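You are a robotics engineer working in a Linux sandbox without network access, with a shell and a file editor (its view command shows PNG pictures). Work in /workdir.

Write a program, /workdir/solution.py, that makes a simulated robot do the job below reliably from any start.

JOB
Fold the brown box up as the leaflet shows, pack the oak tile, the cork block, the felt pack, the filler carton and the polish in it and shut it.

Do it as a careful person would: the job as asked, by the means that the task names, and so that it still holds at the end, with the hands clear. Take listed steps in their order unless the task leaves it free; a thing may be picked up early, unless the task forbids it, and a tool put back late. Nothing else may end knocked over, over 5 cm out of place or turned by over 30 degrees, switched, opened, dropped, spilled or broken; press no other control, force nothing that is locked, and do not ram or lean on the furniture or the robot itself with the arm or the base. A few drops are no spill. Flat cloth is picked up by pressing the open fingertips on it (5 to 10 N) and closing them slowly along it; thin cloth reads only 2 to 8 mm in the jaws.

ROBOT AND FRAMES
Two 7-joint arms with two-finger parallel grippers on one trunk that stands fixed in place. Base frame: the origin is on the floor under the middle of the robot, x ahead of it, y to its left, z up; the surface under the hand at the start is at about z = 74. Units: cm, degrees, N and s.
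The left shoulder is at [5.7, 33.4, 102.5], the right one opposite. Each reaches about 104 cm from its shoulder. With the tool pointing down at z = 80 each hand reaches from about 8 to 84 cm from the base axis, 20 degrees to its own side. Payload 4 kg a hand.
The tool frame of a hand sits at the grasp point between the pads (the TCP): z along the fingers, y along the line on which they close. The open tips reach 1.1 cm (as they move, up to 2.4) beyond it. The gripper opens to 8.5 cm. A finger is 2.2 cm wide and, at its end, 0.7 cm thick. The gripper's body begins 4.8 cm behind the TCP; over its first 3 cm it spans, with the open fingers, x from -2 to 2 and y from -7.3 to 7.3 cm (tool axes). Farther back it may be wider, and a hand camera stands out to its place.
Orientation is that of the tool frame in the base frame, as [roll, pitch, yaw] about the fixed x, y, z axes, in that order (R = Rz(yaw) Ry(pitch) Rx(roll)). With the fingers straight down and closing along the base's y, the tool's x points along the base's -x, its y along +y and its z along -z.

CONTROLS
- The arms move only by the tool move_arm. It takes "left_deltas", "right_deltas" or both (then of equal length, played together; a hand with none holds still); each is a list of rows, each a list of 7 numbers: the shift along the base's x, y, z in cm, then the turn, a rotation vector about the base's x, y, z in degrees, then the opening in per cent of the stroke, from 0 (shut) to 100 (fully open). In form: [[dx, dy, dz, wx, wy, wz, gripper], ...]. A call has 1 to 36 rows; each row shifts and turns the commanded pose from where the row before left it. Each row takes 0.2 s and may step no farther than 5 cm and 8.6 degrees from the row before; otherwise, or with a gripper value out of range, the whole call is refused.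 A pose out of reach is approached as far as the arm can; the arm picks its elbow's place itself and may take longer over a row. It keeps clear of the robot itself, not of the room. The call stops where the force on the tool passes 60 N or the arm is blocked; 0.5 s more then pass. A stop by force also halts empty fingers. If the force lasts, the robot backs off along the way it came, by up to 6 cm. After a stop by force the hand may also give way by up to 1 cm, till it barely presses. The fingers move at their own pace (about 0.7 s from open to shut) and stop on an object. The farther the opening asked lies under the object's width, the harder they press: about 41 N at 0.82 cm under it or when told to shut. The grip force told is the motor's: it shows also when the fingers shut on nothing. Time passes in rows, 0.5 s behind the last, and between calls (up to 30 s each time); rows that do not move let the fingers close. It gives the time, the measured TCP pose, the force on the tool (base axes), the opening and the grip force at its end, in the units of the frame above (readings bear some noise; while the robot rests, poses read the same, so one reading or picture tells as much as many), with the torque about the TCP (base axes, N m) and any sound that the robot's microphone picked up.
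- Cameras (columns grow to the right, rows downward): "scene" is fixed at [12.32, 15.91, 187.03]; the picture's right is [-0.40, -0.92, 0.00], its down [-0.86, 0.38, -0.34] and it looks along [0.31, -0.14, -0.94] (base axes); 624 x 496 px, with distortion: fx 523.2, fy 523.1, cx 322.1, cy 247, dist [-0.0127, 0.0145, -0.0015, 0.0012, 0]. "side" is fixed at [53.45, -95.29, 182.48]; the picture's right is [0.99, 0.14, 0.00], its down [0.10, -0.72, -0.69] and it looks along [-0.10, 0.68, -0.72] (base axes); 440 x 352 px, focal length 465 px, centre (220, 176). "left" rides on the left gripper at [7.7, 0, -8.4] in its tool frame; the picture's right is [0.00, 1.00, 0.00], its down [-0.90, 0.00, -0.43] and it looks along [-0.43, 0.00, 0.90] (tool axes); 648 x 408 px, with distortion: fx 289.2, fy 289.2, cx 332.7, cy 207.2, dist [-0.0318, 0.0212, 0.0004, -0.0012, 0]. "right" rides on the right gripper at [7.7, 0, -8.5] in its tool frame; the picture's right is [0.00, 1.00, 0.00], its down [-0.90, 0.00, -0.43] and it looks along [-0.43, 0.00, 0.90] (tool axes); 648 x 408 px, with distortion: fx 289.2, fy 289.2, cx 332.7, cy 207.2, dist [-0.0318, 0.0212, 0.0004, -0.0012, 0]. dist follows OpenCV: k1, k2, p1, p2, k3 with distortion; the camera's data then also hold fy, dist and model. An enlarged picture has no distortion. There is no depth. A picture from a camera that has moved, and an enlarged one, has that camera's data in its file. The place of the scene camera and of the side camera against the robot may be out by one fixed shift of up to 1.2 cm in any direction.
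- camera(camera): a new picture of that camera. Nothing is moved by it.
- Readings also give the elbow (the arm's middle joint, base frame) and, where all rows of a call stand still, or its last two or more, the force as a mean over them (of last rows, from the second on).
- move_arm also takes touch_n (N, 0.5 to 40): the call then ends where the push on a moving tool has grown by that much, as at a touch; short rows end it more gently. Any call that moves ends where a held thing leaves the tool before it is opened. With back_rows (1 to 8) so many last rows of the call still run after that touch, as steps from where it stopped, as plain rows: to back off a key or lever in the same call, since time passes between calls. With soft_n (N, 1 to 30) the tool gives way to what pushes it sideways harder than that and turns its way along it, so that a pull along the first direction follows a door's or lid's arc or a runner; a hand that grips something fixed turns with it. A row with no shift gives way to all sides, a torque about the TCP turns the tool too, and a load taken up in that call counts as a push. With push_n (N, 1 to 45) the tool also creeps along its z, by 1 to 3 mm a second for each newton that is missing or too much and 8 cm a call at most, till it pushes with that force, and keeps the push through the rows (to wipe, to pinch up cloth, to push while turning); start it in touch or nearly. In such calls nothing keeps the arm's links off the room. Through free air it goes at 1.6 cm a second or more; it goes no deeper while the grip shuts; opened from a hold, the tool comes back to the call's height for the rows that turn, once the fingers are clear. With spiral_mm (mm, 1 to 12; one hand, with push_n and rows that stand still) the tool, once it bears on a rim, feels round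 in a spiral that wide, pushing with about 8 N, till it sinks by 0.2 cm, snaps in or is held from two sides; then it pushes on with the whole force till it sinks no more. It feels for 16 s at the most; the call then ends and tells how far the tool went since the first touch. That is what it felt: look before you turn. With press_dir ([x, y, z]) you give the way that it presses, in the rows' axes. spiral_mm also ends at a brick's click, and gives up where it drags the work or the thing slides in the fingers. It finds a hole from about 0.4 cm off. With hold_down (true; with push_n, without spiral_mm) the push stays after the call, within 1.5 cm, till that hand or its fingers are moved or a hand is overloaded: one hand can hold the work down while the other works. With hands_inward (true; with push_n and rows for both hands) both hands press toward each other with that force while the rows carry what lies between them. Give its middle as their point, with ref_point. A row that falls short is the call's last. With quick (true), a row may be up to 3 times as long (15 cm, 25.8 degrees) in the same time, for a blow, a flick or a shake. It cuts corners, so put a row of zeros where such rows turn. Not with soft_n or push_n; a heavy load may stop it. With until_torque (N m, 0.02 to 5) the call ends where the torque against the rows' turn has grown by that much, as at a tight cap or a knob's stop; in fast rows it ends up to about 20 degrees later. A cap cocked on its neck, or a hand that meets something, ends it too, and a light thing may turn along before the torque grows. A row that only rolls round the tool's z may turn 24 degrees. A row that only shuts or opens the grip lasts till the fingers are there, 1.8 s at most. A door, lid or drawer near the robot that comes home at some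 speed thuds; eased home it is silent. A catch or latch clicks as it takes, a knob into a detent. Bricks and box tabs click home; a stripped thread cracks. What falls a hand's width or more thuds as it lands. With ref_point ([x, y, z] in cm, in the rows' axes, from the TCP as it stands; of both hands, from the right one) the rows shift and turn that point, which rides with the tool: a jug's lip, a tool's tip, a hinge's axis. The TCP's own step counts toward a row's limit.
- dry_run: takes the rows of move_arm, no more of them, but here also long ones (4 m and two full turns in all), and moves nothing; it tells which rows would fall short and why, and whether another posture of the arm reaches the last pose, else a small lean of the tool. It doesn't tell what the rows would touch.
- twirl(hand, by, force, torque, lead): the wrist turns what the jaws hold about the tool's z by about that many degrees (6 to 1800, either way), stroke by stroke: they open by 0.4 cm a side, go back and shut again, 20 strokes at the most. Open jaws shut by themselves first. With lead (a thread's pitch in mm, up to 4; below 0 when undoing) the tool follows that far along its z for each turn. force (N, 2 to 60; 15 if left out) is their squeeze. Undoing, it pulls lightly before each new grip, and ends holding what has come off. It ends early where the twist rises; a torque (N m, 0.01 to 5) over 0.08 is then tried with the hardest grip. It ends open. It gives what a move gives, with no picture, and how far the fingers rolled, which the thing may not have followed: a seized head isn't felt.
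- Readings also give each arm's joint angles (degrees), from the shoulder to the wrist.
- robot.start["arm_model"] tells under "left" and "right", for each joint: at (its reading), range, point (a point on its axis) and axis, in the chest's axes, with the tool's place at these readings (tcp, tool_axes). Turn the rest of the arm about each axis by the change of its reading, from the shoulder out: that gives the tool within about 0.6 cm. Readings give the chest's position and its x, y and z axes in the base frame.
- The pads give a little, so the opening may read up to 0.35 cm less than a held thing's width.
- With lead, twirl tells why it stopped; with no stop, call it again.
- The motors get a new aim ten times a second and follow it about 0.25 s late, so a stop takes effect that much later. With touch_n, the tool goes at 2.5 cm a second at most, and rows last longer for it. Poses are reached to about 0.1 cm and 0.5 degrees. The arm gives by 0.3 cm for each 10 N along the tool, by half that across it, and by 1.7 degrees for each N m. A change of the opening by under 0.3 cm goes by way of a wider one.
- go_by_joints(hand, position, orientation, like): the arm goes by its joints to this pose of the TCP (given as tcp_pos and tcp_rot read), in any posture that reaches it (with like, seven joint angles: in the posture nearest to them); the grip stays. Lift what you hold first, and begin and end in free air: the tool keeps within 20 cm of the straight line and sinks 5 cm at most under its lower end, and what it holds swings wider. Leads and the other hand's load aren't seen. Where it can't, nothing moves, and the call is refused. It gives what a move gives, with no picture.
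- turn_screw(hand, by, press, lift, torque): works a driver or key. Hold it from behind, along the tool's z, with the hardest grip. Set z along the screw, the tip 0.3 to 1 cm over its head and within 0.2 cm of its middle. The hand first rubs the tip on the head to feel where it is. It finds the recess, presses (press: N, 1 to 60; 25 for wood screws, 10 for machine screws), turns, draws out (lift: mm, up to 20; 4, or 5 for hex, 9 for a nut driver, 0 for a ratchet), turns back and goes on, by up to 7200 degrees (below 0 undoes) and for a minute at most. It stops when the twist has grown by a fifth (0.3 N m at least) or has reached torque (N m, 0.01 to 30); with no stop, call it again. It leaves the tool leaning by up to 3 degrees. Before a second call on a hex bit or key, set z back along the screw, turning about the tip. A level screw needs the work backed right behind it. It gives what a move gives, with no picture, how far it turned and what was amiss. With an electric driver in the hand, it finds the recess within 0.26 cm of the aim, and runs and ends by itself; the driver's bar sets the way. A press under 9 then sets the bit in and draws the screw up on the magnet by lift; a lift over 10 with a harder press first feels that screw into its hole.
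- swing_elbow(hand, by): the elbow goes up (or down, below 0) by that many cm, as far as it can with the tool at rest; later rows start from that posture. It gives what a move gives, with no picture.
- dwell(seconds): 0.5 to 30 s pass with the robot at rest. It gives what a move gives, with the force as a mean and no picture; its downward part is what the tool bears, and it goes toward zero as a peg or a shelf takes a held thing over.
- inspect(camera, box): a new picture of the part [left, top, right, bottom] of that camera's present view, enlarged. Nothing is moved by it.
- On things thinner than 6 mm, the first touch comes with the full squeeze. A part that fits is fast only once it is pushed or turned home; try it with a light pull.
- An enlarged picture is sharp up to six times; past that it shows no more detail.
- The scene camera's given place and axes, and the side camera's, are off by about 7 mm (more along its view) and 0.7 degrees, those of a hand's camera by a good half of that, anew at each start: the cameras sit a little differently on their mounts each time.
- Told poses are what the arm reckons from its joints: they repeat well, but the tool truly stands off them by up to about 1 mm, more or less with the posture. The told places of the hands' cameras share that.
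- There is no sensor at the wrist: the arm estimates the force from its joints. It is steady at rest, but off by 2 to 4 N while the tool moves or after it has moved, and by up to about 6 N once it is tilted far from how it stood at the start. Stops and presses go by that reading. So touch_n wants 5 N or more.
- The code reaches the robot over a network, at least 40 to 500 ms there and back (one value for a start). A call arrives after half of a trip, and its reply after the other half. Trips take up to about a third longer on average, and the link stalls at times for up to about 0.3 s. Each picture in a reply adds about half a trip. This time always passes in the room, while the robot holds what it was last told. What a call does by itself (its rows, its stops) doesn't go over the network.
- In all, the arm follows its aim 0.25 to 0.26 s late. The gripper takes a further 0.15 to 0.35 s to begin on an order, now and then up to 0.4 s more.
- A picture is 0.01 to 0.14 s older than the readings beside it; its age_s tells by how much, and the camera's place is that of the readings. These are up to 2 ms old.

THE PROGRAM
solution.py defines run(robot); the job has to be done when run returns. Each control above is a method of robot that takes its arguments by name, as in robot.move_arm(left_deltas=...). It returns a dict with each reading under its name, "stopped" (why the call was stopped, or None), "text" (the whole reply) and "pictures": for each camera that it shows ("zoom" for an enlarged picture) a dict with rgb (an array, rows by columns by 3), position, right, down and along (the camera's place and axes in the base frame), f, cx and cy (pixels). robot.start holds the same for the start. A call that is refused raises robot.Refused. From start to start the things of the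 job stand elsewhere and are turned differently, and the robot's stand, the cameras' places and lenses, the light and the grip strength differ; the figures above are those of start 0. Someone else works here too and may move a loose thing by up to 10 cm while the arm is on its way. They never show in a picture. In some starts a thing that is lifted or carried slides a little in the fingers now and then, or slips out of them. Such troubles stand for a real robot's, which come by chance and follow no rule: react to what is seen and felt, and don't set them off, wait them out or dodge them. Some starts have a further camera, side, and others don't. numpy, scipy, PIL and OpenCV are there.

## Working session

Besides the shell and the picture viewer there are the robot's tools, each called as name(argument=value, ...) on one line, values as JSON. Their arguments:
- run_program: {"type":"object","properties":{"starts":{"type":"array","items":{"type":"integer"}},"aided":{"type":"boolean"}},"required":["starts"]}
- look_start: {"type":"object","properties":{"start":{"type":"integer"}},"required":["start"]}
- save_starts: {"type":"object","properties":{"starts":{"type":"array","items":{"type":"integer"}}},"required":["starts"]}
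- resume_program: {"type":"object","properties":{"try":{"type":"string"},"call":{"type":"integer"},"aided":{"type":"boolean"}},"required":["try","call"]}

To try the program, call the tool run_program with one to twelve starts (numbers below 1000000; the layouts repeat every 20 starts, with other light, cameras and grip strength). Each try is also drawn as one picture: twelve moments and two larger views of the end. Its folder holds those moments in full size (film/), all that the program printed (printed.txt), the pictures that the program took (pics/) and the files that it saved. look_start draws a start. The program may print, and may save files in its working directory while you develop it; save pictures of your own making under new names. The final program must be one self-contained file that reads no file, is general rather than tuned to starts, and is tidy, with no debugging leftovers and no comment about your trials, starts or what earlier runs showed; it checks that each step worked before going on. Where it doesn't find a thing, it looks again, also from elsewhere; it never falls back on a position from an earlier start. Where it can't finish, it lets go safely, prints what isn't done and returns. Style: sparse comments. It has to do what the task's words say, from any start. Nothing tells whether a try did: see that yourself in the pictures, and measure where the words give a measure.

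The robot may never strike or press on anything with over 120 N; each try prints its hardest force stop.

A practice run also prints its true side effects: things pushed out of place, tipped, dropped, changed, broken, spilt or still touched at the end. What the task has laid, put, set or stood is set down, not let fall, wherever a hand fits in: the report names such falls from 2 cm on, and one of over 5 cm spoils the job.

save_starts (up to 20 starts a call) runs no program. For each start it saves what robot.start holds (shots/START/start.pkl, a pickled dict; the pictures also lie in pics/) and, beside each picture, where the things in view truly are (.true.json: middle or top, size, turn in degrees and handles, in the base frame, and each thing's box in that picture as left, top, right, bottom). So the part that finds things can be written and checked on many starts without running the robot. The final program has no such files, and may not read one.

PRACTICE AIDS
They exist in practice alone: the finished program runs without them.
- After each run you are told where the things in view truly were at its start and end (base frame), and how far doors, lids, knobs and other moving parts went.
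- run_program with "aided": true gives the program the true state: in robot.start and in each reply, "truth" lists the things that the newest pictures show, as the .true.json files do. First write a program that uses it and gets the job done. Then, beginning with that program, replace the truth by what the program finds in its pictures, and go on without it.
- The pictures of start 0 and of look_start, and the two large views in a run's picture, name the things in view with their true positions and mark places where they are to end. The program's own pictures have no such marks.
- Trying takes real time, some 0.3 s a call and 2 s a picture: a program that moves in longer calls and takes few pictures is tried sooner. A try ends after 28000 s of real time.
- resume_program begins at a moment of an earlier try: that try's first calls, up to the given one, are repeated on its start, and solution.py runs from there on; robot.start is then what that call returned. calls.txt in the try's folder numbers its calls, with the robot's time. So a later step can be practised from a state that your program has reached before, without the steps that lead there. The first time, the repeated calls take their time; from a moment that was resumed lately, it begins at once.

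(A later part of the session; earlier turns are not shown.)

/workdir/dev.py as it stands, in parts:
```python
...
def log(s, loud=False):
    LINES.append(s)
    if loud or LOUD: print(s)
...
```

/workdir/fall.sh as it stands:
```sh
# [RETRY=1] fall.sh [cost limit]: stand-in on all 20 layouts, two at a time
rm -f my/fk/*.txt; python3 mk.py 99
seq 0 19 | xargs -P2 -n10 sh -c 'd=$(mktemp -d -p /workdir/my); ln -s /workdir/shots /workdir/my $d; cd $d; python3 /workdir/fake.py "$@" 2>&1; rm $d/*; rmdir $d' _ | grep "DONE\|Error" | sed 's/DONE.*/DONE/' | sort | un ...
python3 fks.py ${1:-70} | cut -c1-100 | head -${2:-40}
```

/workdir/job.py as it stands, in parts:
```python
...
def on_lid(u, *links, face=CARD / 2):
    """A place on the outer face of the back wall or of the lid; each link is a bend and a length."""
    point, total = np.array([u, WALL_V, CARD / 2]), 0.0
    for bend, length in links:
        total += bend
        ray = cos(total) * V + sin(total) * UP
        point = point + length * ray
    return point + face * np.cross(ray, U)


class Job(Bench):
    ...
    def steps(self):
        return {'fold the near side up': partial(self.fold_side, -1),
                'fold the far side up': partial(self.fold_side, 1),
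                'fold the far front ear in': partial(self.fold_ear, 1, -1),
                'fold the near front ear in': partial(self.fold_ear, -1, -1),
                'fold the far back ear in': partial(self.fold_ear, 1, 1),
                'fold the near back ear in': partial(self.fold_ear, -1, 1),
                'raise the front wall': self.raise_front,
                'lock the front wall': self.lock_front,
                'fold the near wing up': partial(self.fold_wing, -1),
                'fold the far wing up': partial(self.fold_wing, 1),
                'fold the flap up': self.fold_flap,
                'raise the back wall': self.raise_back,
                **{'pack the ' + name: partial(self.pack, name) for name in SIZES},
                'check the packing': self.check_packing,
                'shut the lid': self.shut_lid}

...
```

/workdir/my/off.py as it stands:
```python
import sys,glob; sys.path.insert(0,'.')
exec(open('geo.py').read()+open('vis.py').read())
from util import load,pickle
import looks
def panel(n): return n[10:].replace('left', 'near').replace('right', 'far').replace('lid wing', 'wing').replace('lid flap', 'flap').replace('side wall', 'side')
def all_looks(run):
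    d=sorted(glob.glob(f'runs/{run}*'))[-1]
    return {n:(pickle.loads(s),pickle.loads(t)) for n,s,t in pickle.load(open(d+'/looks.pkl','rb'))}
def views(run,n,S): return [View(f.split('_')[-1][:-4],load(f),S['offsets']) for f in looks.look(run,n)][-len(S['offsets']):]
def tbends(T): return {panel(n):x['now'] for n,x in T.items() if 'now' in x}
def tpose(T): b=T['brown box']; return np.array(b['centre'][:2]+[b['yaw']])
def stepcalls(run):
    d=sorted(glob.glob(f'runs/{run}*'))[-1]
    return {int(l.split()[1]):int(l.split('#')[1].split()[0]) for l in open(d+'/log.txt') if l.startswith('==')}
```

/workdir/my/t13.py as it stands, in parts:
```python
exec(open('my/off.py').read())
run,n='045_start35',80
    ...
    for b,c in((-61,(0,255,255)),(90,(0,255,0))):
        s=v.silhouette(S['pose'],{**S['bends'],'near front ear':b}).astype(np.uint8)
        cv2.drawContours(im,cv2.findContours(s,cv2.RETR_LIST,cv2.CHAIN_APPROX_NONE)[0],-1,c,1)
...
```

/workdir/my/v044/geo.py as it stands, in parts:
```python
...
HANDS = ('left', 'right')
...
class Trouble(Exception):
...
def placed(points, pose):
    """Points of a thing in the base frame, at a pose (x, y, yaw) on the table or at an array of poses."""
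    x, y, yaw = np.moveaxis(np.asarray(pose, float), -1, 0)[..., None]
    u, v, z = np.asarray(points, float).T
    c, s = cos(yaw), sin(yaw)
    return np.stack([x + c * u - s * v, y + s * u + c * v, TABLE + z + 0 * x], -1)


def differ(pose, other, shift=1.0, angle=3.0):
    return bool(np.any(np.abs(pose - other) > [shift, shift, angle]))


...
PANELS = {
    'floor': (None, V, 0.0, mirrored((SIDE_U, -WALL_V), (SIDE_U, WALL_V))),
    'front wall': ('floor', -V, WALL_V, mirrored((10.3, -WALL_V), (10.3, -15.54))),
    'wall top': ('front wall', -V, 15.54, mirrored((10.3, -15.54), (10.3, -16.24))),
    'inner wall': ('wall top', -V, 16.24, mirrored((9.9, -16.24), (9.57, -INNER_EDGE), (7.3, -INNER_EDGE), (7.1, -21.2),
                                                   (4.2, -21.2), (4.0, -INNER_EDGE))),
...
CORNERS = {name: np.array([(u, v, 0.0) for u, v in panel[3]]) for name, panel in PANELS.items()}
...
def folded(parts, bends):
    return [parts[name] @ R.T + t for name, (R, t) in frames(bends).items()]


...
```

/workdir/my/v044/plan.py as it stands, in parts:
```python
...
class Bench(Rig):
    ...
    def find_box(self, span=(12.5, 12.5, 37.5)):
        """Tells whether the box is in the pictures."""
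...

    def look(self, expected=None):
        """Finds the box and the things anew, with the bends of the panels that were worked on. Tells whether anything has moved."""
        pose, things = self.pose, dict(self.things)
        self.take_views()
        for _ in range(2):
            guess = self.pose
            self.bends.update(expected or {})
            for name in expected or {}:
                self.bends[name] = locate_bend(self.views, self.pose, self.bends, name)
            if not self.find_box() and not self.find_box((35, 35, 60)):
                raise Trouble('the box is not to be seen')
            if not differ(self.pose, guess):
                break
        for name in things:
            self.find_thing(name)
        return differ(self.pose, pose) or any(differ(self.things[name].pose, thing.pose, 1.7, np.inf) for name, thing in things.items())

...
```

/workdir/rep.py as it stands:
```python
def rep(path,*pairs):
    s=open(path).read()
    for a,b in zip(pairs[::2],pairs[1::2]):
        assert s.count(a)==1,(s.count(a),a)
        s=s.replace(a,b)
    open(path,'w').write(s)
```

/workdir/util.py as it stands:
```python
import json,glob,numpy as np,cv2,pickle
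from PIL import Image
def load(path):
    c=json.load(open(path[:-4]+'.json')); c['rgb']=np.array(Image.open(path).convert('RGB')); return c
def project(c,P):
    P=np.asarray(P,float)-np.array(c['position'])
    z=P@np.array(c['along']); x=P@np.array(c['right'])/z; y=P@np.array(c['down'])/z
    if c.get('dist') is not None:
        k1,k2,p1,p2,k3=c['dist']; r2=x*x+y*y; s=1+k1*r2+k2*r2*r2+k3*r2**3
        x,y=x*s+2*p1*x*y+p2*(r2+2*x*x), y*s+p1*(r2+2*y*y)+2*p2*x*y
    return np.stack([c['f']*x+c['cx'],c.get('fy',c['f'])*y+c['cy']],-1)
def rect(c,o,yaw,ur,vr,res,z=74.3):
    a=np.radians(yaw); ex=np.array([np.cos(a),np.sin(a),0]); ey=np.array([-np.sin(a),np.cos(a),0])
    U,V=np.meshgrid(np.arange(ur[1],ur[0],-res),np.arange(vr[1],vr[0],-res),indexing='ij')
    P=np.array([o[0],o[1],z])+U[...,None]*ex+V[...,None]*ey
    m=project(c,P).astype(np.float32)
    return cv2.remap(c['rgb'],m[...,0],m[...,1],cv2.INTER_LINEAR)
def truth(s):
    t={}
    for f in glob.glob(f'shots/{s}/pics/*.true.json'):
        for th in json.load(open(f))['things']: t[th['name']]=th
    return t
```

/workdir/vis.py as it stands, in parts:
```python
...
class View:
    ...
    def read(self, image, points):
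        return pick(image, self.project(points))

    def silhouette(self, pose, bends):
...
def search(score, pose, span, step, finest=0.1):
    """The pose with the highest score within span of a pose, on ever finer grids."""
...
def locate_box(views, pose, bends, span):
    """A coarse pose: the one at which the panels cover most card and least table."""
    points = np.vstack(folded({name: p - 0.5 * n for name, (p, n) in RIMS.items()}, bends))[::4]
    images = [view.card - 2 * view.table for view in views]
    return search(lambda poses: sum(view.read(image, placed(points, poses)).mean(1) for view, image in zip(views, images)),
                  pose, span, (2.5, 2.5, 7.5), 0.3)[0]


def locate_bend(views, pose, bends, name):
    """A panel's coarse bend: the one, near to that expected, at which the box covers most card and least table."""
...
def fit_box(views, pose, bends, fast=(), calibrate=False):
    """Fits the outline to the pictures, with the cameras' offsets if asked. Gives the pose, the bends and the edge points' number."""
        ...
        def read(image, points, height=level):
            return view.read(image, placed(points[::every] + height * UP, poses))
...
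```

View /workdir/my/m.png

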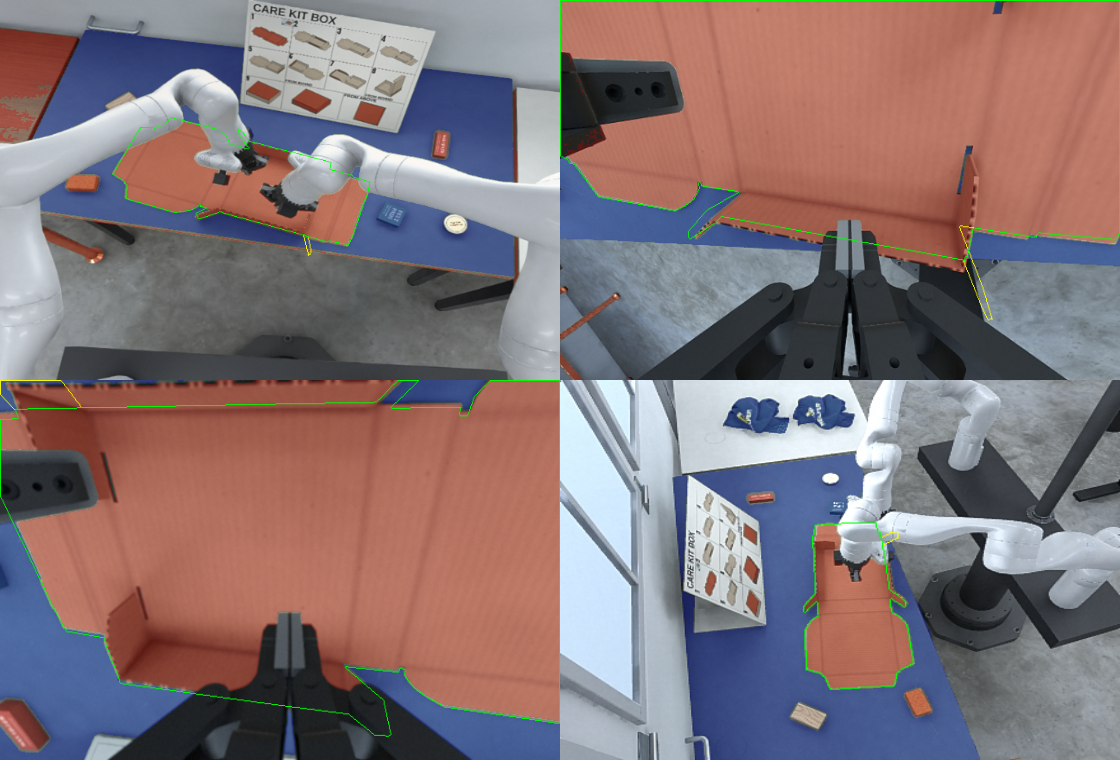

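```bash
cd /workdir && cat > my/t12.py <<'E'
exec(open('my/off.py').read())
import re
names={1:('near side',90,15),2:('far side',90,15),3:('far front ear',90,28),4:('near front ear',90,28),5:('far back ear',90,28),6:('near back ear',90,28),9:('near wing',94,14),10:('far wing',94,14),11:('flap',51,20),12:('back wall',30,15),19:('lid',90,8)}
res={}
for d in sorted(glob.glob(sys.argv[1])):
    run=d[5:]; L=all_looks(run); k=0; prev=''; todo=[]
    for l in open(d+'/log.txt'):
        if l.startswith('=='): k=int(l.split()[1]); work=False
        if re.search(r' (fold_panel|fold_ear|raise_back|shut_lid) ',l): work=True
        if l.startswith('TROUBLE'): work=False
        if l.split()[0] in('look','MOVED') and k in names and work: todo.append((k,int(l.split()[1][1:]))); work=False
    for k,n in todo:
        name,exp,slack=names[k]; S,T=L[n]; V_=views(run,n,S); pose=S['pose']; bends={**S['bends'],name:exp}
        bends[name]=locate_bend(V_,pose,bends,name)
        guess=locate_box(V_,pose,bends,(12.5,12.5,37.5))
        pose,bends,_=max((fit_box(V_,g,bends,S['fast']) for g in [pose]+[guess]*differ(guess,pose,1.2)),key=lambda f:f[2])
        middle = placed(folded(CORNERS, {**bends,name:exp})[list(PANELS).index(name)], pose).mean(0)
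        B=np.arange(-60.0 * name.endswith(' ear'), 115, 6); A=np.zeros((2,len(B)))
        for v in V_:
            w=(np.linalg.norm(middle - v.position) / v.focal[0]) ** 2 * (1 if v.camera in HANDS else 0.4)
            ims=[v.card-v.table, v.card-np.maximum(v.table,0.6*(v.camera in HANDS)*(1-v.card)*(v.tint[...,2]>-1))]
            for j,b in enumerate(B):
                s=v.silhouette(pose,{**bends,name:b}); A[:,j]+=[w*float(np.vdot(s,np.float32(i))) for i in ims]
        A-=np.minimum(.3*abs(B-exp),3); ok=B>=exp-slack; true=tbends(T).get(name,exp)
        res.setdefault((name,true>=exp-slack),[]).append(np.r_[A[:,ok].max(1)-A[:,~ok].max(1),B[A.argmax(1)]-true])
for (name,good),m in res.items():
    m=np.array(m); print(name,good,len(m),'margin',(m[:,:2].min(0) if good else m[:,:2].max(0)).round(),'err',m[:,2:].min(0).round(),m[:,2:].max(0).round())
E
(time python3 my/t12.py 'runs/04[15]_*' > my/a.txt) 2>&1 | grep real & python3 my/t12.py 'runs/044_*' > my/b.txt; wait; cat my/a.txt my/b.txt
```

```text
real	1m5.935s
near side True 8 margin [5. 7.] err [-4. -4.] [ 3. 21.]
far side True 8 margin [ 9. 10.] err [-4. -4.] [3. 3.]
far front ear True 8 margin [3. 3.] err [-4. -4.] [-2. -2.]
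near front ear True 8 margin [3. 3.] err [-7. -7.] [-1. -1.]
far back ear True 8 margin [3. 3.] err [-2. -2.] [2. 2.]
near back ear True 8 margin [3. 3.] err [-4. -4.] [-2. -2.]
near front ear False 1 margin [-5. -1.] err [4. 4.] [4. 4.]
near wing True 3 margin [3. 3.] err [4. 4.] [5. 5.]
far wing True 3 margin [13. 14.] err [1. 1.] [3. 3.]
flap True 3 margin [29. 27.] err [-2.  2.] [2. 4.]
back wall True 3 margin [235. 229.] err [-1. -1.] [-0. -0.]
lid True 3 margin [42. 42.] err [-3. -3.] [3. 3.]
far wing False 3 margin [-70. -66.] err [-0. -0.] [-0. -0.]
near side False 2 margin [-190. -190.] err [-0. -0.] [-0. -0.]
near side True 8 margin [4. 5.] err [-4. -4.] [3. 3.]
far side True 8 margin [7. 8.] err [-4. -4.] [20. 20.]
far front ear True 8 margin [10. 10.] err [-4. -4.] [-2. -2.]
near front ear True 8 margin [3. 3.] err [-4. -4.] [-1. -1.]
far back ear True 8 margin [4. 4.] err [-4. -4.] [-2. -2.]
near back ear True 8 margin [3. 3.] err [-5. -5.] [-2. -2.]
near wing False 1 margin [-61. -60.] err [6. 6.] [6. 6.]
near wing True 7 margin [3. 3.] err [2. 2.] [4. 4.]
far wing True 7 margin [7. 7.] err [1. 1.] [4. 4.]
flap True 7 margin [12. 13.] err [-3. -3.] [4. 5.]
back wall True 7 margin [181. 172.] err [-1. -1.] [-0. -0.]
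lid True 7 margin [32. 41.] err [-3. -3.] [3. 3.]
near side False 1 margin [-184. -182.] err [-0. -0.] [-0. -0.]
```

```bash
cd /workdir && cat > my/e50.py <<'E'
from rep import rep
rep('plan.py','''        for _ in range(2):
            guess = self.pose
            self.bends.update(expected or {})
            for name in expected or {}:
                self.bends[name] = locate_bend(self.views, self.pose, self.bends, name)
            if not self.find_box() and not self.find_box((35, 35, 60)):
                raise Trouble('the box is not to be seen')
            if not differ(self.pose, guess):
                break
''','''        for _ in range(2 if expected else 1):
            self.bends.update(expected)
            for name in expected:
                self.bends[name] = locate_bend(self.views, self.pose, self.bends, name)
            if not self.find_box() and not self.find_box((35, 35, 60)):
                raise Trouble('the box is not to be seen')
''','def look(self, expected=None):','def look(self, expected=()):')
E
PYTHONPATH=. python3 my/e50.py && sh fall.sh 200 20
```

```text
     20 DONE
4 5 LEAF 0.4
5 0 BIGJOINT 86
5 4 l c25 [-16.1,-12.4,6]A(180;4,-8) sw32 + r c19 [6,-3,9]A(-0;8,-16) sw52 gap1.7
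8 19 LIMIT {'r7'}
8 19 LIMIT {'r7'}
13 16 TROUBLE slide [-6.  0.  0.]
14 12 LIMIT {'l6'}
14 12 LIMIT {'l6'}
16 2 TROUBLE slide [-2. -0. -0.]
19 0 BIGJOINT 121
```

run_program(starts=[4,11,12,13,14,16,17,18], aided=true)

```text
start 4: the program ran to its end; ended at 645 s after 391 calls; force stops 0; side effects: none; picture: runs/046_start4/film.png
truly, at the start (base frame, cm): brown box middle [55.8, -6.0, 74.1], turned -26.0 degrees; oak tile middle [43.6, 18.3, 74.9], turned 84.0 degrees; brown box inside top [55.9, -5.9, 74.3], turned -26.0 degrees; cork block middle [53.4, 37.4, 74.9], turned 115.0 degrees; felt pack middle [45.6, -49.2, 74.9], turned -32.0 degrees; filler carton middle [54.7, -48.2, 74.8], turned -94.0 degrees; polish middle [43.9, -38.6, 74.9], turned 126.0 degrees; brown box left back ear middle [50.2, 11.2, 74.1], turned to 0.0 degrees (shut 90.0, open 0.0); brown box inner wall middle [47.6, -22.8, 74.1], turned to 0.0 degrees (shut 90.0, open 0.0); brown box back wall middle [61.6, 5.8, 74.1], turned to -0.0 degrees (shut 90.0, open 0.0); brown box right front ear middle [61.3, -23.5, 74.1], turned to -0.0 degrees (shut 90.0, open 0.0); brown box wall top middle [48.8, -20.3, 74.1], turned to 0.0 degrees (shut 90.0, open 0.0); brown box front wall middle [50.1, -17.8, 74.1], turned to -0.0 degrees (shut 90.0, open 0.0); brown box left lid wing middle [56.8, 22.5, 74.1], turned to 0.0 degrees (shut 90.0, open 0.0); brown box left side middle [44.5, -0.5, 74.1], turned to 0.0 degrees (shut 90.0, open 0.0); brown box lid middle [67.1, 17.1, 74.1], turned to 0.0 degrees (shut 90.0, open 0.0)
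truly, at the end (base frame, cm): brown box wall top middle [51.4, -15.3, 79.0], turned to 94.2 degrees (shut 90.0, open 0.0); brown box lid flap middle [51.7, -14.6, 76.7], turned to 86.3 degrees (shut 90.0, open 0.0); brown box front wall middle [51.2, -15.6, 76.6], turned to 89.4 degrees (shut 90.0, open 0.0); brown box inner wall middle [51.5, -15.0, 76.6], turned to 84.9 degrees (shut 90.0, open 0.0); brown box lid middle [56.1, -5.3, 78.9], turned to 93.4 degrees (shut 90.0, open 0.0); brown box back wall middle [60.4, 3.8, 76.6], turned to 87.5 degrees (shut 90.0, open 0.0); brown box left lid wing middle [47.2, -1.4, 76.9], turned to 90.4 degrees (shut 90.0, open 0.0); brown box right lid wing middle [64.7, -9.7, 76.9], turned to 92.8 degrees (shut 90.0, open 0.0); brown box left side middle [46.7, -1.6, 76.6], turned to 90.4 degrees (shut 90.0, open 0.0); brown box right side middle [65.0, -10.3, 76.6], turned to 90.2 degrees (shut 90.0, open 0.0); leaflet middle [84.4, -16.2, 87.3], turned -96.0 degrees
truly, parts that move: brown box left back ear turns from 90 (shut) to 0 (open) degrees: 0 at the start, -75.2 to 163 on the way, 89.5 at the end; brown box inner wall turns from 90 (shut) to 0 (open) degrees: 0 at the start, -1.6 to 109.9 on the way, 84.9 at the end; brown box back wall turns from 90 (shut) to 0 (open) degrees: -0 at the start, -0.2 to 90.6 on the way, 87.5 at the end; brown box right front ear turns from 90 (shut) to 0 (open) degrees: -0 at the start, -76.8 to 161.8 on the way, 89.6 at the end; brown box wall top turns from 90 (shut) to 0 (open) degrees: 0 at the start, 0 to 98.2 on the way, 94.2 at the end; brown box front wall turns from 90 (shut) to 0 (open) degrees: -0 at the start, -0 to 91.1 on the way, 89.4 at the end; brown box left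 lid wing turns from 90 (shut) to 0 (open) degrees: 0 at the start, 0 to 155.7 on the way, 90.4 at the end; brown box left side turns from 90 (shut) to 0 (open) degrees: 0 at the start, 0 to 159.8 on the way, 90.4 at the end
DONE #391 t644 cpu114

start 11: the program ran to its end; ended at 760 s after 370 calls; force stops 0; side effects: none; picture: runs/046_start11/film.png
truly, at the start (base frame, cm): brown box middle [47.3, -21.2, 74.1], turned -8.0 degrees; oak tile middle [50.3, 31.3, 74.9], turned -173.0 degrees; brown box inside top [47.3, -21.0, 74.3], turned -8.0 degrees; cork block middle [40.2, 22.6, 74.9], turned 80.0 degrees; felt pack middle [41.7, -47.0, 74.9], turned -8.0 degrees; filler carton middle [48.3, -59.8, 74.8], turned -14.0 degrees; polish middle [32.1, -49.6, 74.9], turned 131.0 degrees; brown box left back ear middle [36.7, -6.4, 74.1], turned to 0.0 degrees (shut 90.0, open 0.0); brown box left lid wing middle [39.6, 6.3, 74.1], turned to 0.0 degrees (shut 90.0, open 0.0); brown box back wall middle [49.2, -8.2, 74.1], turned to -0.0 degrees (shut 90.0, open 0.0); brown box left side middle [34.8, -19.3, 74.1], turned to 0.0 degrees (shut 90.0, open 0.0); brown box lid middle [51.0, 4.3, 74.1], turned to 0.0 degrees (shut 90.0, open 0.0); brown box inner wall middle [44.5, -39.6, 74.1], turned to 0.0 degrees (shut 90.0, open 0.0); brown box wall top middle [44.9, -36.9, 74.1], turned to 0.0 degrees (shut 90.0, open 0.0); brown box right back ear middle [61.6, -10.1, 74.1], turned to 0.0 degrees (shut 90.0, open 0.0); brown box front wall middle [45.3, -34.2, 74.1], turned to -0.0 degrees (shut 90.0, open 0.0)
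truly, at the end (base frame, cm): brown box wall top middle [45.3, -31.3, 79.0], turned to 94.2 degrees (shut 90.0, open 0.0); brown box lid flap middle [45.4, -30.5, 76.9], turned to 86.7 degrees (shut 90.0, open 0.0); brown box front wall middle [45.2, -31.6, 76.6], turned to 89.5 degrees (shut 90.0, open 0.0); brown box inner wall middle [45.3, -30.9, 76.6], turned to 84.9 degrees (shut 90.0, open 0.0); brown box lid middle [47.1, -20.4, 79.0], turned to 93.0 degrees (shut 90.0, open 0.0); brown box back wall middle [48.8, -10.5, 76.6], turned to 87.4 degrees (shut 90.0, open 0.0); brown box left lid wing middle [37.5, -19.1, 77.0], turned to 91.0 degrees (shut 90.0, open 0.0); brown box right lid wing middle [56.5, -22.3, 77.0], turned to 92.8 degrees (shut 90.0, open 0.0); brown box left side middle [37.0, -19.4, 76.6], turned to 91.4 degrees (shut 90.0, open 0.0); brown box right side middle [57.0, -22.8, 76.6], turned to 90.5 degrees (shut 90.0, open 0.0); leaflet middle [80.4, -18.8, 87.3], turned -102.0 degrees
truly, parts that move: brown box left back ear turns from 90 (shut) to 0 (open) degrees: 0 at the start, -74.6 to 163.6 on the way, 89.5 at the end; brown box left lid wing turns from 90 (shut) to 0 (open) degrees: 0 at the start, 0 to 155.6 on the way, 91 at the end; brown box back wall turns from 90 (shut) to 0 (open) degrees: -0 at the start, -0.2 to 90.6 on the way, 87.4 at the end; brown box left side turns from 90 (shut) to 0 (open) degrees: 0 at the start, 0 to 159.7 on the way, 91.4 at the end; brown box lid turns from 90 (shut) to 0 (open) degrees: 0 at the start, -1.6 to 93 on the way, 93 at the end; brown box inner wall turns from 90 (shut) to 0 (open) degrees: 0 at the start, -1.6 to 109.7 on the way, 84.9 at the end; brown box wall top turns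 from 90 (shut) to 0 (open) degrees: 0 at the start, 0 to 98 on the way, 94.2 at the end; brown box right back ear turns from 90 (shut) to 0 (open) degrees: 0 at the start, -76 to 163.4 on the way, 92.8 at the end
DONE #370 t758 cpu110

start 12: the program ran to its end; ended at 678 s after 417 calls; force stops 0; side effects: none; picture: runs/046_start12/film.png
truly, at the start (base frame, cm): brown box middle [58.3, -2.5, 74.1], turned 11.0 degrees; oak tile middle [51.6, 47.2, 74.9], turned -148.0 degrees; brown box inside top [58.2, -2.4, 74.3], turned 11.0 degrees; cork block middle [73.5, 51.9, 74.9], turned -67.0 degrees; felt pack middle [65.2, -31.8, 74.9], turned 161.0 degrees; filler carton middle [54.5, -37.1, 74.8], turned -63.0 degrees; polish middle [44.8, -30.9, 74.9], turned -5.0 degrees; brown box lid middle [53.5, 22.7, 74.1], turned to 0.0 degrees (shut 90.0, open 0.0); brown box lid flap middle [51.3, 34.7, 74.1], turned to 0.0 degrees (shut 90.0, open 0.0); brown box right lid wing middle [64.9, 25.2, 74.1], turned to 0.0 degrees (shut 90.0, open 0.0); brown box left lid wing middle [42.0, 20.9, 74.1], turned to 0.0 degrees (shut 90.0, open 0.0); brown box back wall middle [55.8, 10.4, 74.1], turned to -0.0 degrees (shut 90.0, open 0.0); brown box right back ear middle [68.2, 12.6, 74.1], turned to 0.0 degrees (shut 90.0, open 0.0); brown box left front ear middle [48.3, -17.9, 74.1], turned to -0.0 degrees (shut 90.0, open 0.0); brown box left back ear middle [43.5, 8.0, 74.1], turned to 0.0 degrees (shut 90.0, open 0.0); brown box left side middle [45.9, -4.9, 74.1], turned to 0.0 degrees (shut 90.0, open 0.0)
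truly, at the end (base frame, cm): brown box wall top middle [59.5, -11.4, 79.0], turned to 93.3 degrees (shut 90.0, open 0.0); brown box lid flap middle [59.4, -10.6, 76.7], turned to 86.4 degrees (shut 90.0, open 0.0); brown box inner wall middle [59.4, -11.0, 76.6], turned to 85.8 degrees (shut 90.0, open 0.0); brown box front wall middle [59.5, -11.8, 76.6], turned to 89.4 degrees (shut 90.0, open 0.0); brown box lid middle [57.6, -0.5, 78.9], turned to 93.3 degrees (shut 90.0, open 0.0); brown box back wall middle [55.9, 9.4, 76.6], turned to 87.5 degrees (shut 90.0, open 0.0); brown box right lid wing middle [67.2, 0.8, 77.0], turned to 92.7 degrees (shut 90.0, open 0.0); brown box left lid wing middle [48.2, -2.4, 77.0], turned to 91.7 degrees (shut 90.0, open 0.0); brown box right side middle [67.7, 0.5, 76.6], turned to 90.6 degrees (shut 90.0, open 0.0); brown box left side middle [47.8, -2.9, 76.6], turned to 91.0 degrees (shut 90.0, open 0.0); leaflet middle [89.4, -1.2, 87.3], turned -96.0 degrees
truly, parts that move: brown box lid turns from 90 (shut) to 0 (open) degrees: 0 at the start, -1.6 to 93.3 on the way, 93.3 at the end; brown box lid flap turns from 90 (shut) to 0 (open) degrees: 0 at the start, 0 to 104 on the way, 86.4 at the end; brown box right lid wing turns from 90 (shut) to 0 (open) degrees: 0 at the start, 0 to 159 on the way, 92.7 at the end; brown box left lid wing turns from 90 (shut) to 0 (open) degrees: 0 at the start, 0 to 157.4 on the way, 91.7 at the end; brown box back wall turns from 90 (shut) to 0 (open) degrees: -0 at the start, -0.2 to 90.6 on the way, 87.5 at the end; brown box right back ear turns from 90 (shut) to 0 (open) degrees: 0 at the start, -71.7 to 163.9 on the way, 93.4 at the end; brown box left front ear turns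 from 90 (shut) to 0 (open) degrees: -0 at the start, -74.5 to 165.4 on the way, 89.6 at the end; brown box left back ear turns from 90 (shut) to 0 (open) degrees: 0 at the start, -74.5 to 162.4 on the way, 89.5 at the end
Could not lock the front wall: the front wall is bent by only 38 degrees
DONE #417 t678 cpu122

start 13: the program ran to its end; ended at 665 s after 384 calls; force stops 0; side effects: none; picture: runs/046_start13/film.png
truly, at the start (base frame, cm): brown box middle [56.8, -22.0, 74.1], turned -23.0 degrees; oak tile middle [78.6, 30.9, 74.9], turned -145.0 degrees; brown box inside top [56.9, -21.8, 74.3], turned -23.0 degrees; cork block middle [50.7, 23.3, 74.9], turned -89.0 degrees; felt pack middle [53.0, -52.0, 74.9], turned 128.0 degrees; filler carton middle [77.1, -52.7, 74.8], turned -96.0 degrees; polish middle [42.9, -43.3, 74.9], turned -112.0 degrees; brown box inner wall middle [49.6, -39.2, 74.1], turned to 0.0 degrees (shut 90.0, open 0.0); brown box wall top middle [50.7, -36.7, 74.1], turned to 0.0 degrees (shut 90.0, open 0.0); brown box front wall middle [51.7, -34.1, 74.1], turned to -0.0 degrees (shut 90.0, open 0.0); brown box left front ear middle [40.1, -29.3, 74.1], turned to -0.0 degrees (shut 90.0, open 0.0); brown box right front ear middle [63.3, -39.1, 74.1], turned to -0.0 degrees (shut 90.0, open 0.0); brown box left back ear middle [50.2, -5.1, 74.1], turned to 0.0 degrees (shut 90.0, open 0.0); brown box left lid wing middle [56.1, 6.6, 74.1], turned to 0.0 degrees (shut 90.0, open 0.0); brown box left side middle [45.2, -17.1, 74.1], turned to 0.0 degrees (shut 90.0, open 0.0); brown box right side middle [68.4, -26.8, 74.1], turned to 0.0 degrees (shut 90.0, open 0.0)
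truly, at the end (base frame, cm): brown box inside top [56.5, -21.8, 74.3], turned -23.0 degrees; brown box wall top middle [52.3, -31.5, 79.0], turned to 93.2 degrees (shut 90.0, open 0.0); brown box front wall middle [52.1, -31.8, 76.6], turned to 89.4 degrees (shut 90.0, open 0.0); brown box inner wall middle [52.4, -31.1, 76.6], turned to 86.0 degrees (shut 90.0, open 0.0); brown box lid flap middle [52.6, -30.7, 76.5], turned to 85.8 degrees (shut 90.0, open 0.0); brown box lid middle [56.7, -21.3, 78.8], turned to 93.9 degrees (shut 90.0, open 0.0); brown box back wall middle [60.7, -12.1, 76.6], turned to 87.5 degrees (shut 90.0, open 0.0); brown box left lid wing middle [47.7, -17.7, 76.9], turned to 91.4 degrees (shut 90.0, open 0.0); brown box right lid wing middle [65.4, -25.4, 76.9], turned to 91.8 degrees (shut 90.0, open 0.0); brown box left side middle [47.1, -17.9, 76.6], turned to 90.1 degrees (shut 90.0, open 0.0); brown box right side middle [65.7, -26.0, 76.6], turned to 90.3 degrees (shut 90.0, open 0.0); leaflet middle [89.8, -20.0, 87.3], turned -99.0 degrees
truly, parts that move: brown box inner wall turns from 90 (shut) to 0 (open) degrees: 0 at the start, -1 to 108.9 on the way, 86 at the end; brown box wall top turns from 90 (shut) to 0 (open) degrees: 0 at the start, 0 to 98.2 on the way, 93.2 at the end; brown box front wall turns from 90 (shut) to 0 (open) degrees: -0 at the start, -0 to 90.8 on the way, 89.4 at the end; brown box left front ear turns from 90 (shut) to 0 (open) degrees: -0 at the start, -72.9 to 162 on the way, 89.6 at the end; brown box right front ear turns from 90 (shut) to 0 (open) degrees: -0 at the start, -76.1 to 163.9 on the way, 89.6 at the end; brown box left back ear turns from 90 (shut) to 0 (open) degrees: 0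 at the start, -72.9 to 165.3 on the way, 89.4 at the end; brown box left lid wing turns from 90 (shut) to 0 (open) degrees: 0 at the start, 0 to 156.9 on the way, 91.4 at the end; brown box left side turns from 90 (shut) to 0 (open) degrees: 0 at the start, 0 to 159.1 on the way, 90.1 at the end
DONE #384 t664 cpu115

start 14: the program ran to its end; ended at 839 s after 452 calls; force stops 1, the hardest at 60 N; side effects: none; picture: runs/046_start14/film.png
truly, at the start (base frame, cm): brown box middle [48.5, -9.9, 74.1], turned 16.0 degrees; oak tile middle [58.6, 31.9, 74.9], turned -96.0 degrees; brown box inside top [48.5, -9.7, 74.3], turned 16.0 degrees; cork block middle [68.1, 46.8, 74.9], turned -129.0 degrees; felt pack middle [37.5, -38.5, 74.9], turned 123.0 degrees; filler carton middle [51.2, -45.3, 74.8], turned 49.0 degrees; polish middle [31.9, -28.2, 74.9], turned -105.0 degrees; brown box inner wall middle [53.8, -27.8, 74.1], turned to 0.0 degrees (shut 90.0, open 0.0); brown box wall top middle [53.0, -25.2, 74.1], turned to -0.0 degrees (shut 90.0, open 0.0); brown box front wall middle [52.2, -22.5, 74.1], turned to -0.0 degrees (shut 90.0, open 0.0); brown box left front ear middle [40.2, -26.2, 74.1], turned to -0.0 degrees (shut 90.0, open 0.0); brown box right front ear middle [64.3, -19.1, 74.1], turned to -0.0 degrees (shut 90.0, open 0.0); brown box back wall middle [44.8, 2.7, 74.1], turned to -0.0 degrees (shut 90.0, open 0.0); brown box lid middle [41.3, 14.8, 74.1], turned to 0.0 degrees (shut 90.0, open 0.0); brown box right lid wing middle [52.4, 18.4, 74.1], turned to 0.0 degrees (shut 90.0, open 0.0); brown box right back ear middle [56.9, 6.2, 74.1], turned to 0.0 degrees (shut 90.0, open 0.0)
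truly, at the end (base frame, cm): brown box middle [47.4, -6.5, 74.1], turned 15.0 degrees; brown box lid flap middle [49.8, -15.6, 80.1], turned to 90.4 degrees (shut 90.0, open 0.0); brown box wall top middle [50.1, -16.5, 79.0], turned to 93.8 degrees (shut 90.0, open 0.0); brown box back wall middle [44.6, 3.9, 76.6], turned to 86.7 degrees (shut 90.0, open 0.0); brown box front wall middle [50.2, -16.8, 76.6], turned to 89.4 degrees (shut 90.0, open 0.0); brown box inner wall middle [50.0, -16.1, 76.6], turned to 85.3 degrees (shut 90.0, open 0.0); brown box lid middle [47.2, -5.7, 80.6], turned to 84.7 degrees (shut 90.0, open 0.0); brown box left lid wing middle [38.0, -8.8, 78.7], turned to 92.4 degrees (shut 90.0, open 0.0); brown box right lid wing middle [56.5, -3.8, 78.7], turned to 94.6 degrees (shut 90.0, open 0.0); brown box left side middle [37.6, -9.1, 76.6], turned to 90.4 degrees (shut 90.0, open 0.0); brown box right side middle [57.2, -3.9, 76.6], turned to 90.3 degrees (shut 90.0, open 0.0); leaflet middle [80.1, -8.6, 87.3], turned -100.0 degrees
truly, parts that move: brown box inner wall turns from 90 (shut) to 0 (open) degrees: 0 at the start, -0.8 to 109.9 on the way, 85.3 at the end; brown box wall top turns from 90 (shut) to 0 (open) degrees: -0 at the start, -0 to 98.3 on the way, 93.8 at the end; brown box front wall turns from 90 (shut) to 0 (open) degrees: -0 at the start, -0 to 90.8 on the way, 89.4 at the end; brown box left front ear turns from 90 (shut) to 0 (open) degrees: -0 at the start, -73.8 to 164.9 on the way, 89.6 at the end; brown box right front ear turns from 90 (shut) to 0 (open) degrees: -0 at the start, -75.9 to 163.2 on the way, 89.6 at the end; brown box back wall turns from 90 (shut) to 0 (open) degrees: -0 at the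 start, -0.2 to 90.6 on the way, 86.7 at the end; brown box lid turns from 90 (shut) to 0 (open) degrees: 0 at the start, -1.6 to 85.1 on the way, 84.7 at the end; brown box right lid wing turns from 90 (shut) to 0 (open) degrees: 0 at the start, 0 to 161.8 on the way, 94.6 at the end
Could not shut the lid: stopped in row 1 (right hand): the force on the tool passed its limit at 60 N (the readings are from after the stop); the commanded pose is now the measured one
Could not shut the lid: the finger has missed the flap
Could not shut the lid: the finger has missed the flap
Could not shut the lid: the finger has missed the flap
Could not shut the lid: the finger has missed the flap
FAILED shut the lid

start 16: the program ran to its end; ended at 691 s after 425 calls; force stops 0; side effects: none; picture: runs/046_start16/film.png
truly, at the start (base frame, cm): brown box middle [53.4, -2.4, 74.1], turned -5.0 degrees; oak tile middle [73.3, 39.2, 74.9], turned -7.0 degrees; brown box inside top [53.4, -2.3, 74.3], turned -5.0 degrees; cork block middle [47.5, 43.9, 74.9], turned 37.0 degrees; felt pack middle [62.5, -35.9, 74.9], turned 33.0 degrees; filler carton middle [45.6, -31.6, 74.8], turned -125.0 degrees; polish middle [51.7, -44.0, 74.9], turned 120.0 degrees; brown box inner wall middle [51.7, -21.0, 74.1], turned to 0.0 degrees (shut 90.0, open 0.0); brown box wall top middle [52.0, -18.3, 74.1], turned to 0.0 degrees (shut 90.0, open 0.0); brown box front wall middle [52.2, -15.5, 74.1], turned to -0.0 degrees (shut 90.0, open 0.0); brown box left front ear middle [39.7, -14.5, 74.1], turned to -0.0 degrees (shut 90.0, open 0.0); brown box right front ear middle [64.8, -16.8, 74.1], turned to -0.0 degrees (shut 90.0, open 0.0); brown box left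 lid wing middle [44.1, 24.6, 74.1], turned to 0.0 degrees (shut 90.0, open 0.0); brown box left back ear middle [42.0, 11.7, 74.1], turned to 0.0 degrees (shut 90.0, open 0.0); brown box left side middle [40.8, -1.3, 74.1], turned to 0.0 degrees (shut 90.0, open 0.0); brown box lid middle [55.7, 23.2, 74.1], turned to 0.0 degrees (shut 90.0, open 0.0)
truly, at the end (base frame, cm): brown box inside top [51.1, -2.5, 74.3], turned -5.0 degrees; brown box wall top middle [50.2, -12.9, 79.0], turned to 94.4 degrees (shut 90.0, open 0.0); brown box lid flap middle [50.3, -12.1, 76.7], turned to 86.3 degrees (shut 90.0, open 0.0); brown box front wall middle [50.2, -13.3, 76.6], turned to 89.5 degrees (shut 90.0, open 0.0); brown box inner wall middle [50.3, -12.6, 76.6], turned to 84.8 degrees (shut 90.0, open 0.0); brown box lid middle [51.2, -1.9, 78.9], turned to 93.4 degrees (shut 90.0, open 0.0); brown box back wall middle [52.0, 8.1, 76.6], turned to 87.5 degrees (shut 90.0, open 0.0); brown box right lid wing middle [60.7, -3.0, 76.9], turned to 92.9 degrees (shut 90.0, open 0.0); brown box left lid wing middle [41.6, -1.4, 76.9], turned to 92.2 degrees (shut 90.0, open 0.0); brown box right side middle [61.2, -3.5, 76.6], turned to 91.4 degrees (shut 90.0, open 0.0); brown box left side middle [41.0, -1.8, 76.6], turned to 90.5 degrees (shut 90.0, open 0.0); leaflet middle [79.4, -6.2, 87.3], turned -96.0 degrees
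truly, parts that move: brown box inner wall turns from 90 (shut) to 0 (open) degrees: 0 at the start, -0.9 to 109.6 on the way, 84.8 at the end; brown box wall top turns from 90 (shut) to 0 (open) degrees: 0 at the start, -1.2 to 98.2 on the way, 94.4 at the end; brown box front wall turns from 90 (shut) to 0 (open) degrees: -0 at the start, -0 to 90.5 on the way, 89.5 at the end; brown box left front ear turns from 90 (shut) to 0 (open) degrees: -0 at the start, -76 to 164.7 on the way, 89.6 at the end; brown box right front ear turns from 90 (shut) to 0 (open) degrees: -0 at the start, -75.8 to 162.5 on the way, 89.6 at the end; brown box left lid wing turns from 90 (shut) to 0 (open) degrees: 0 at the start, 0 to 157.9 on the way, 92.2 at the end; brown box left back ear turns from 90 (shut) to 0 (open) degrees: 0 at the start, -76 to 164.7 on the way, 89.5 at the end; brown box left side turns from 90 (shut) to 0 (open) degrees: 0 at the start, 0 to 160.1 on the way, 90.5 at the end
Could not pack the polish: it has slipped from the fingers
DONE #425 t690 cpu130

start 17: the program ran to its end; ended at 830 s after 469 calls; force stops 0; side effects: none; picture: runs/046_start17/film.png
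truly, at the start (base frame, cm): brown box middle [51.1, -6.7, 74.1], turned 9.0 degrees; oak tile middle [48.5, 41.3, 74.9], turned 115.0 degrees; brown box inside top [51.1, -6.6, 74.3], turned 9.0 degrees; cork block middle [60.9, 37.2, 74.9], turned -79.0 degrees; felt pack middle [53.4, -41.5, 74.9], turned 166.0 degrees; filler carton middle [40.4, -53.6, 74.8], turned -27.0 degrees; polish middle [34.0, -31.1, 74.9], turned -18.0 degrees; brown box back wall middle [49.0, 6.2, 74.1], turned to -0.0 degrees (shut 90.0, open 0.0); brown box lid middle [46.9, 18.6, 74.1], turned to 0.0 degrees (shut 90.0, open 0.0); brown box left back ear middle [36.5, 4.1, 74.1], turned to 0.0 degrees (shut 90.0, open 0.0); brown box left lid wing middle [35.3, 17.1, 74.1], turned to 0.0 degrees (shut 90.0, open 0.0); brown box right back ear middle [61.4, 8.2, 74.1], turned to 0.0 degrees (shut 90.0, open 0.0); brown box right lid wing middle [58.3, 20.9, 74.1], turned to 0.0 degrees (shut 90.0, open 0.0); brown box left side middle [38.7, -8.8, 74.1], turned to 0.0 degrees (shut 90.0, open 0.0); brown box left front ear middle [40.8, -21.9, 74.1], turned to -0.0 degrees (shut 90.0, open 0.0); brown box inner wall middle [54.2, -25.1, 74.1], turned to 0.0 degrees (shut 90.0, open 0.0)
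truly, at the end (base frame, cm): brown box wall top middle [52.7, -17.1, 79.0], turned to 94.2 degrees (shut 90.0, open 0.0); brown box front wall middle [52.7, -17.4, 76.6], turned to 89.4 degrees (shut 90.0, open 0.0); brown box inner wall middle [52.6, -16.7, 76.6], turned to 85.0 degrees (shut 90.0, open 0.0); brown box lid flap middle [52.5, -16.3, 76.5], turned to 85.8 degrees (shut 90.0, open 0.0); brown box lid middle [50.7, -6.2, 78.8], turned to 93.9 degrees (shut 90.0, open 0.0); brown box back wall middle [48.9, 3.7, 76.6], turned to 87.5 degrees (shut 90.0, open 0.0); brown box left lid wing middle [41.3, -8.2, 76.8], turned to 91.4 degrees (shut 90.0, open 0.0); brown box right lid wing middle [60.1, -4.8, 76.8], turned to 95.9 degrees (shut 90.0, open 0.0); brown box left side middle [40.9, -8.7, 76.6], turned to 90.5 degrees (shut 90.0, open 0.0); brown box right side middle [60.8, -5.1, 76.6], turned to 90.2 degrees (shut 90.0, open 0.0); leaflet middle [79.4, -16.2, 87.3], turned -96.0 degrees
truly, parts that move: brown box back wall turns from 90 (shut) to 0 (open) degrees: -0 at the start, -0.2 to 90.6 on the way, 87.5 at the end; brown box lid turns from 90 (shut) to 0 (open) degrees: 0 at the start, -0.3 to 93.9 on the way, 93.9 at the end; brown box left back ear turns from 90 (shut) to 0 (open) degrees: 0 at the start, -74.2 to 167.1 on the way, 94.4 at the end; brown box left lid wing turns from 90 (shut) to 0 (open) degrees: 0 at the start, 0 to 155.8 on the way, 91.4 at the end; brown box right back ear turns from 90 (shut) to 0 (open) degrees: 0 at the start, -77.8 to 161 on the way, 89.4 at the end; brown box right lid wing turns from 90 (shut) to 0 (open) degrees: 0 at the start, 0 to 163.4 on the way, 95.9 at the end; brown box left side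 turns from 90 (shut) to 0 (open) degrees: 0 at the start, 0 to 159.5 on the way, 90.5 at the end; brown box left front ear turns from 90 (shut) to 0 (open) degrees: -0 at the start, -74.3 to 164.6 on the way, 89.6 at the end
Could not fold the near side up: the near side is bent by only 69 degrees
Could not fold the near side up: the near side is bent by only 69 degrees
Could not fold the near side up: the near side is bent by only 69 degrees
Could not fold the near wing up: the near wing is bent by only -0 degrees
DONE #469 t828 cpu143

start 18: the program ran to its end; ended at 666 s after 388 calls; force stops 0; side effects: none; picture: runs/046_start18/film.png
truly, at the start (base frame, cm): brown box middle [50.8, -4.1, 74.1], turned -24.0 degrees; oak tile middle [68.5, 42.4, 74.9], turned 149.0 degrees; brown box inside top [50.8, -4.0, 74.3], turned -24.0 degrees; cork block middle [43.5, 34.0, 74.9], turned -166.0 degrees; felt pack middle [51.0, -31.4, 74.9], turned 17.0 degrees; filler carton middle [58.5, -52.2, 74.8], turned -74.0 degrees; polish middle [41.4, -30.8, 74.9], turned -164.0 degrees; brown box left lid wing middle [50.5, 24.4, 74.1], turned to 0.0 degrees (shut 90.0, open 0.0); brown box left back ear middle [44.4, 12.9, 74.1], turned to 0.0 degrees (shut 90.0, open 0.0); brown box lid middle [61.0, 19.4, 74.1], turned to 0.0 degrees (shut 90.0, open 0.0); brown box back wall middle [56.0, 7.9, 74.1], turned to -0.0 degrees (shut 90.0, open 0.0); brown box lid flap middle [65.9, 30.6, 74.1], turned to 0.0 degrees (shut 90.0, open 0.0); brown box wall top middle [44.4, -18.7, 74.1], turned to 0.0 degrees (shut 90.0, open 0.0); brown box inner wall middle [43.3, -21.2, 74.1], turned to 0.0 degrees (shut 90.0, open 0.0); brown box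 front wall middle [45.5, -16.2, 74.1], turned to -0.0 degrees (shut 90.0, open 0.0); brown box right lid wing middle [71.9, 15.1, 74.1], turned to 0.0 degrees (shut 90.0, open 0.0)
truly, at the end (base frame, cm): brown box middle [50.4, -4.6, 74.1], turned -23.0 degrees; brown box inside top [50.5, -4.4, 74.3], turned -23.0 degrees; brown box wall top middle [46.4, -14.1, 79.0], turned to 92.9 degrees (shut 90.0, open 0.0); brown box lid flap middle [46.7, -13.3, 76.8], turned to 86.5 degrees (shut 90.0, open 0.0); brown box inner wall middle [46.5, -13.8, 76.6], turned to 86.3 degrees (shut 90.0, open 0.0); brown box front wall middle [46.2, -14.4, 76.6], turned to 89.4 degrees (shut 90.0, open 0.0); brown box lid middle [50.7, -3.9, 78.9], turned to 93.2 degrees (shut 90.0, open 0.0); brown box back wall middle [54.6, 5.3, 76.6], turned to 87.5 degrees (shut 90.0, open 0.0); brown box left lid wing middle [41.6, -0.4, 77.0], turned to 90.4 degrees (shut 90.0, open 0.0); brown box right lid wing middle [59.4, -8.0, 77.0], turned to 91.6 degrees (shut 90.0, open 0.0); brown box left side middle [41.1, -0.6, 76.6], turned to 90.3 degrees (shut 90.0, open 0.0); brown box right side middle [59.7, -8.5, 76.6], turned to 90.3 degrees (shut 90.0, open 0.0); leaflet middle [84.4, -11.2, 87.3], turned -96.0 degrees
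truly, parts that move: brown box left lid wing turns from 90 (shut) to 0 (open) degrees: 0 at the start, 0 to 155.7 on the way, 90.4 at the end; brown box left back ear turns from 90 (shut) to 0 (open) degrees: 0 at the start, -75.9 to 164.2 on the way, 89.4 at the end; brown box lid turns from 90 (shut) to 0 (open) degrees: 0 at the start, -1.7 to 93.2 on the way, 93.2 at the end; brown box back wall turns from 90 (shut) to 0 (open) degrees: -0 at the start, -0.2 to 90.6 on the way, 87.5 at the end; brown box lid flap turns from 90 (shut) to 0 (open) degrees: 0 at the start, 0 to 104.5 on the way, 86.5 at the end; brown box wall top turns from 90 (shut) to 0 (open) degrees: 0 at the start, 0 to 97.8 on the way, 92.9 at the end; brown box inner wall turns from 90 (shut) to 0 (open) degrees: 0 at the start, -1.5 to 109.9 on the way, 86.3 at the end; brown box front wall turns from 90 (shut) to 0 (open) degrees: -0 at the start, -0 to 90.8 on the way, 89.4 at the end
DONE #388 t665 cpu114
```

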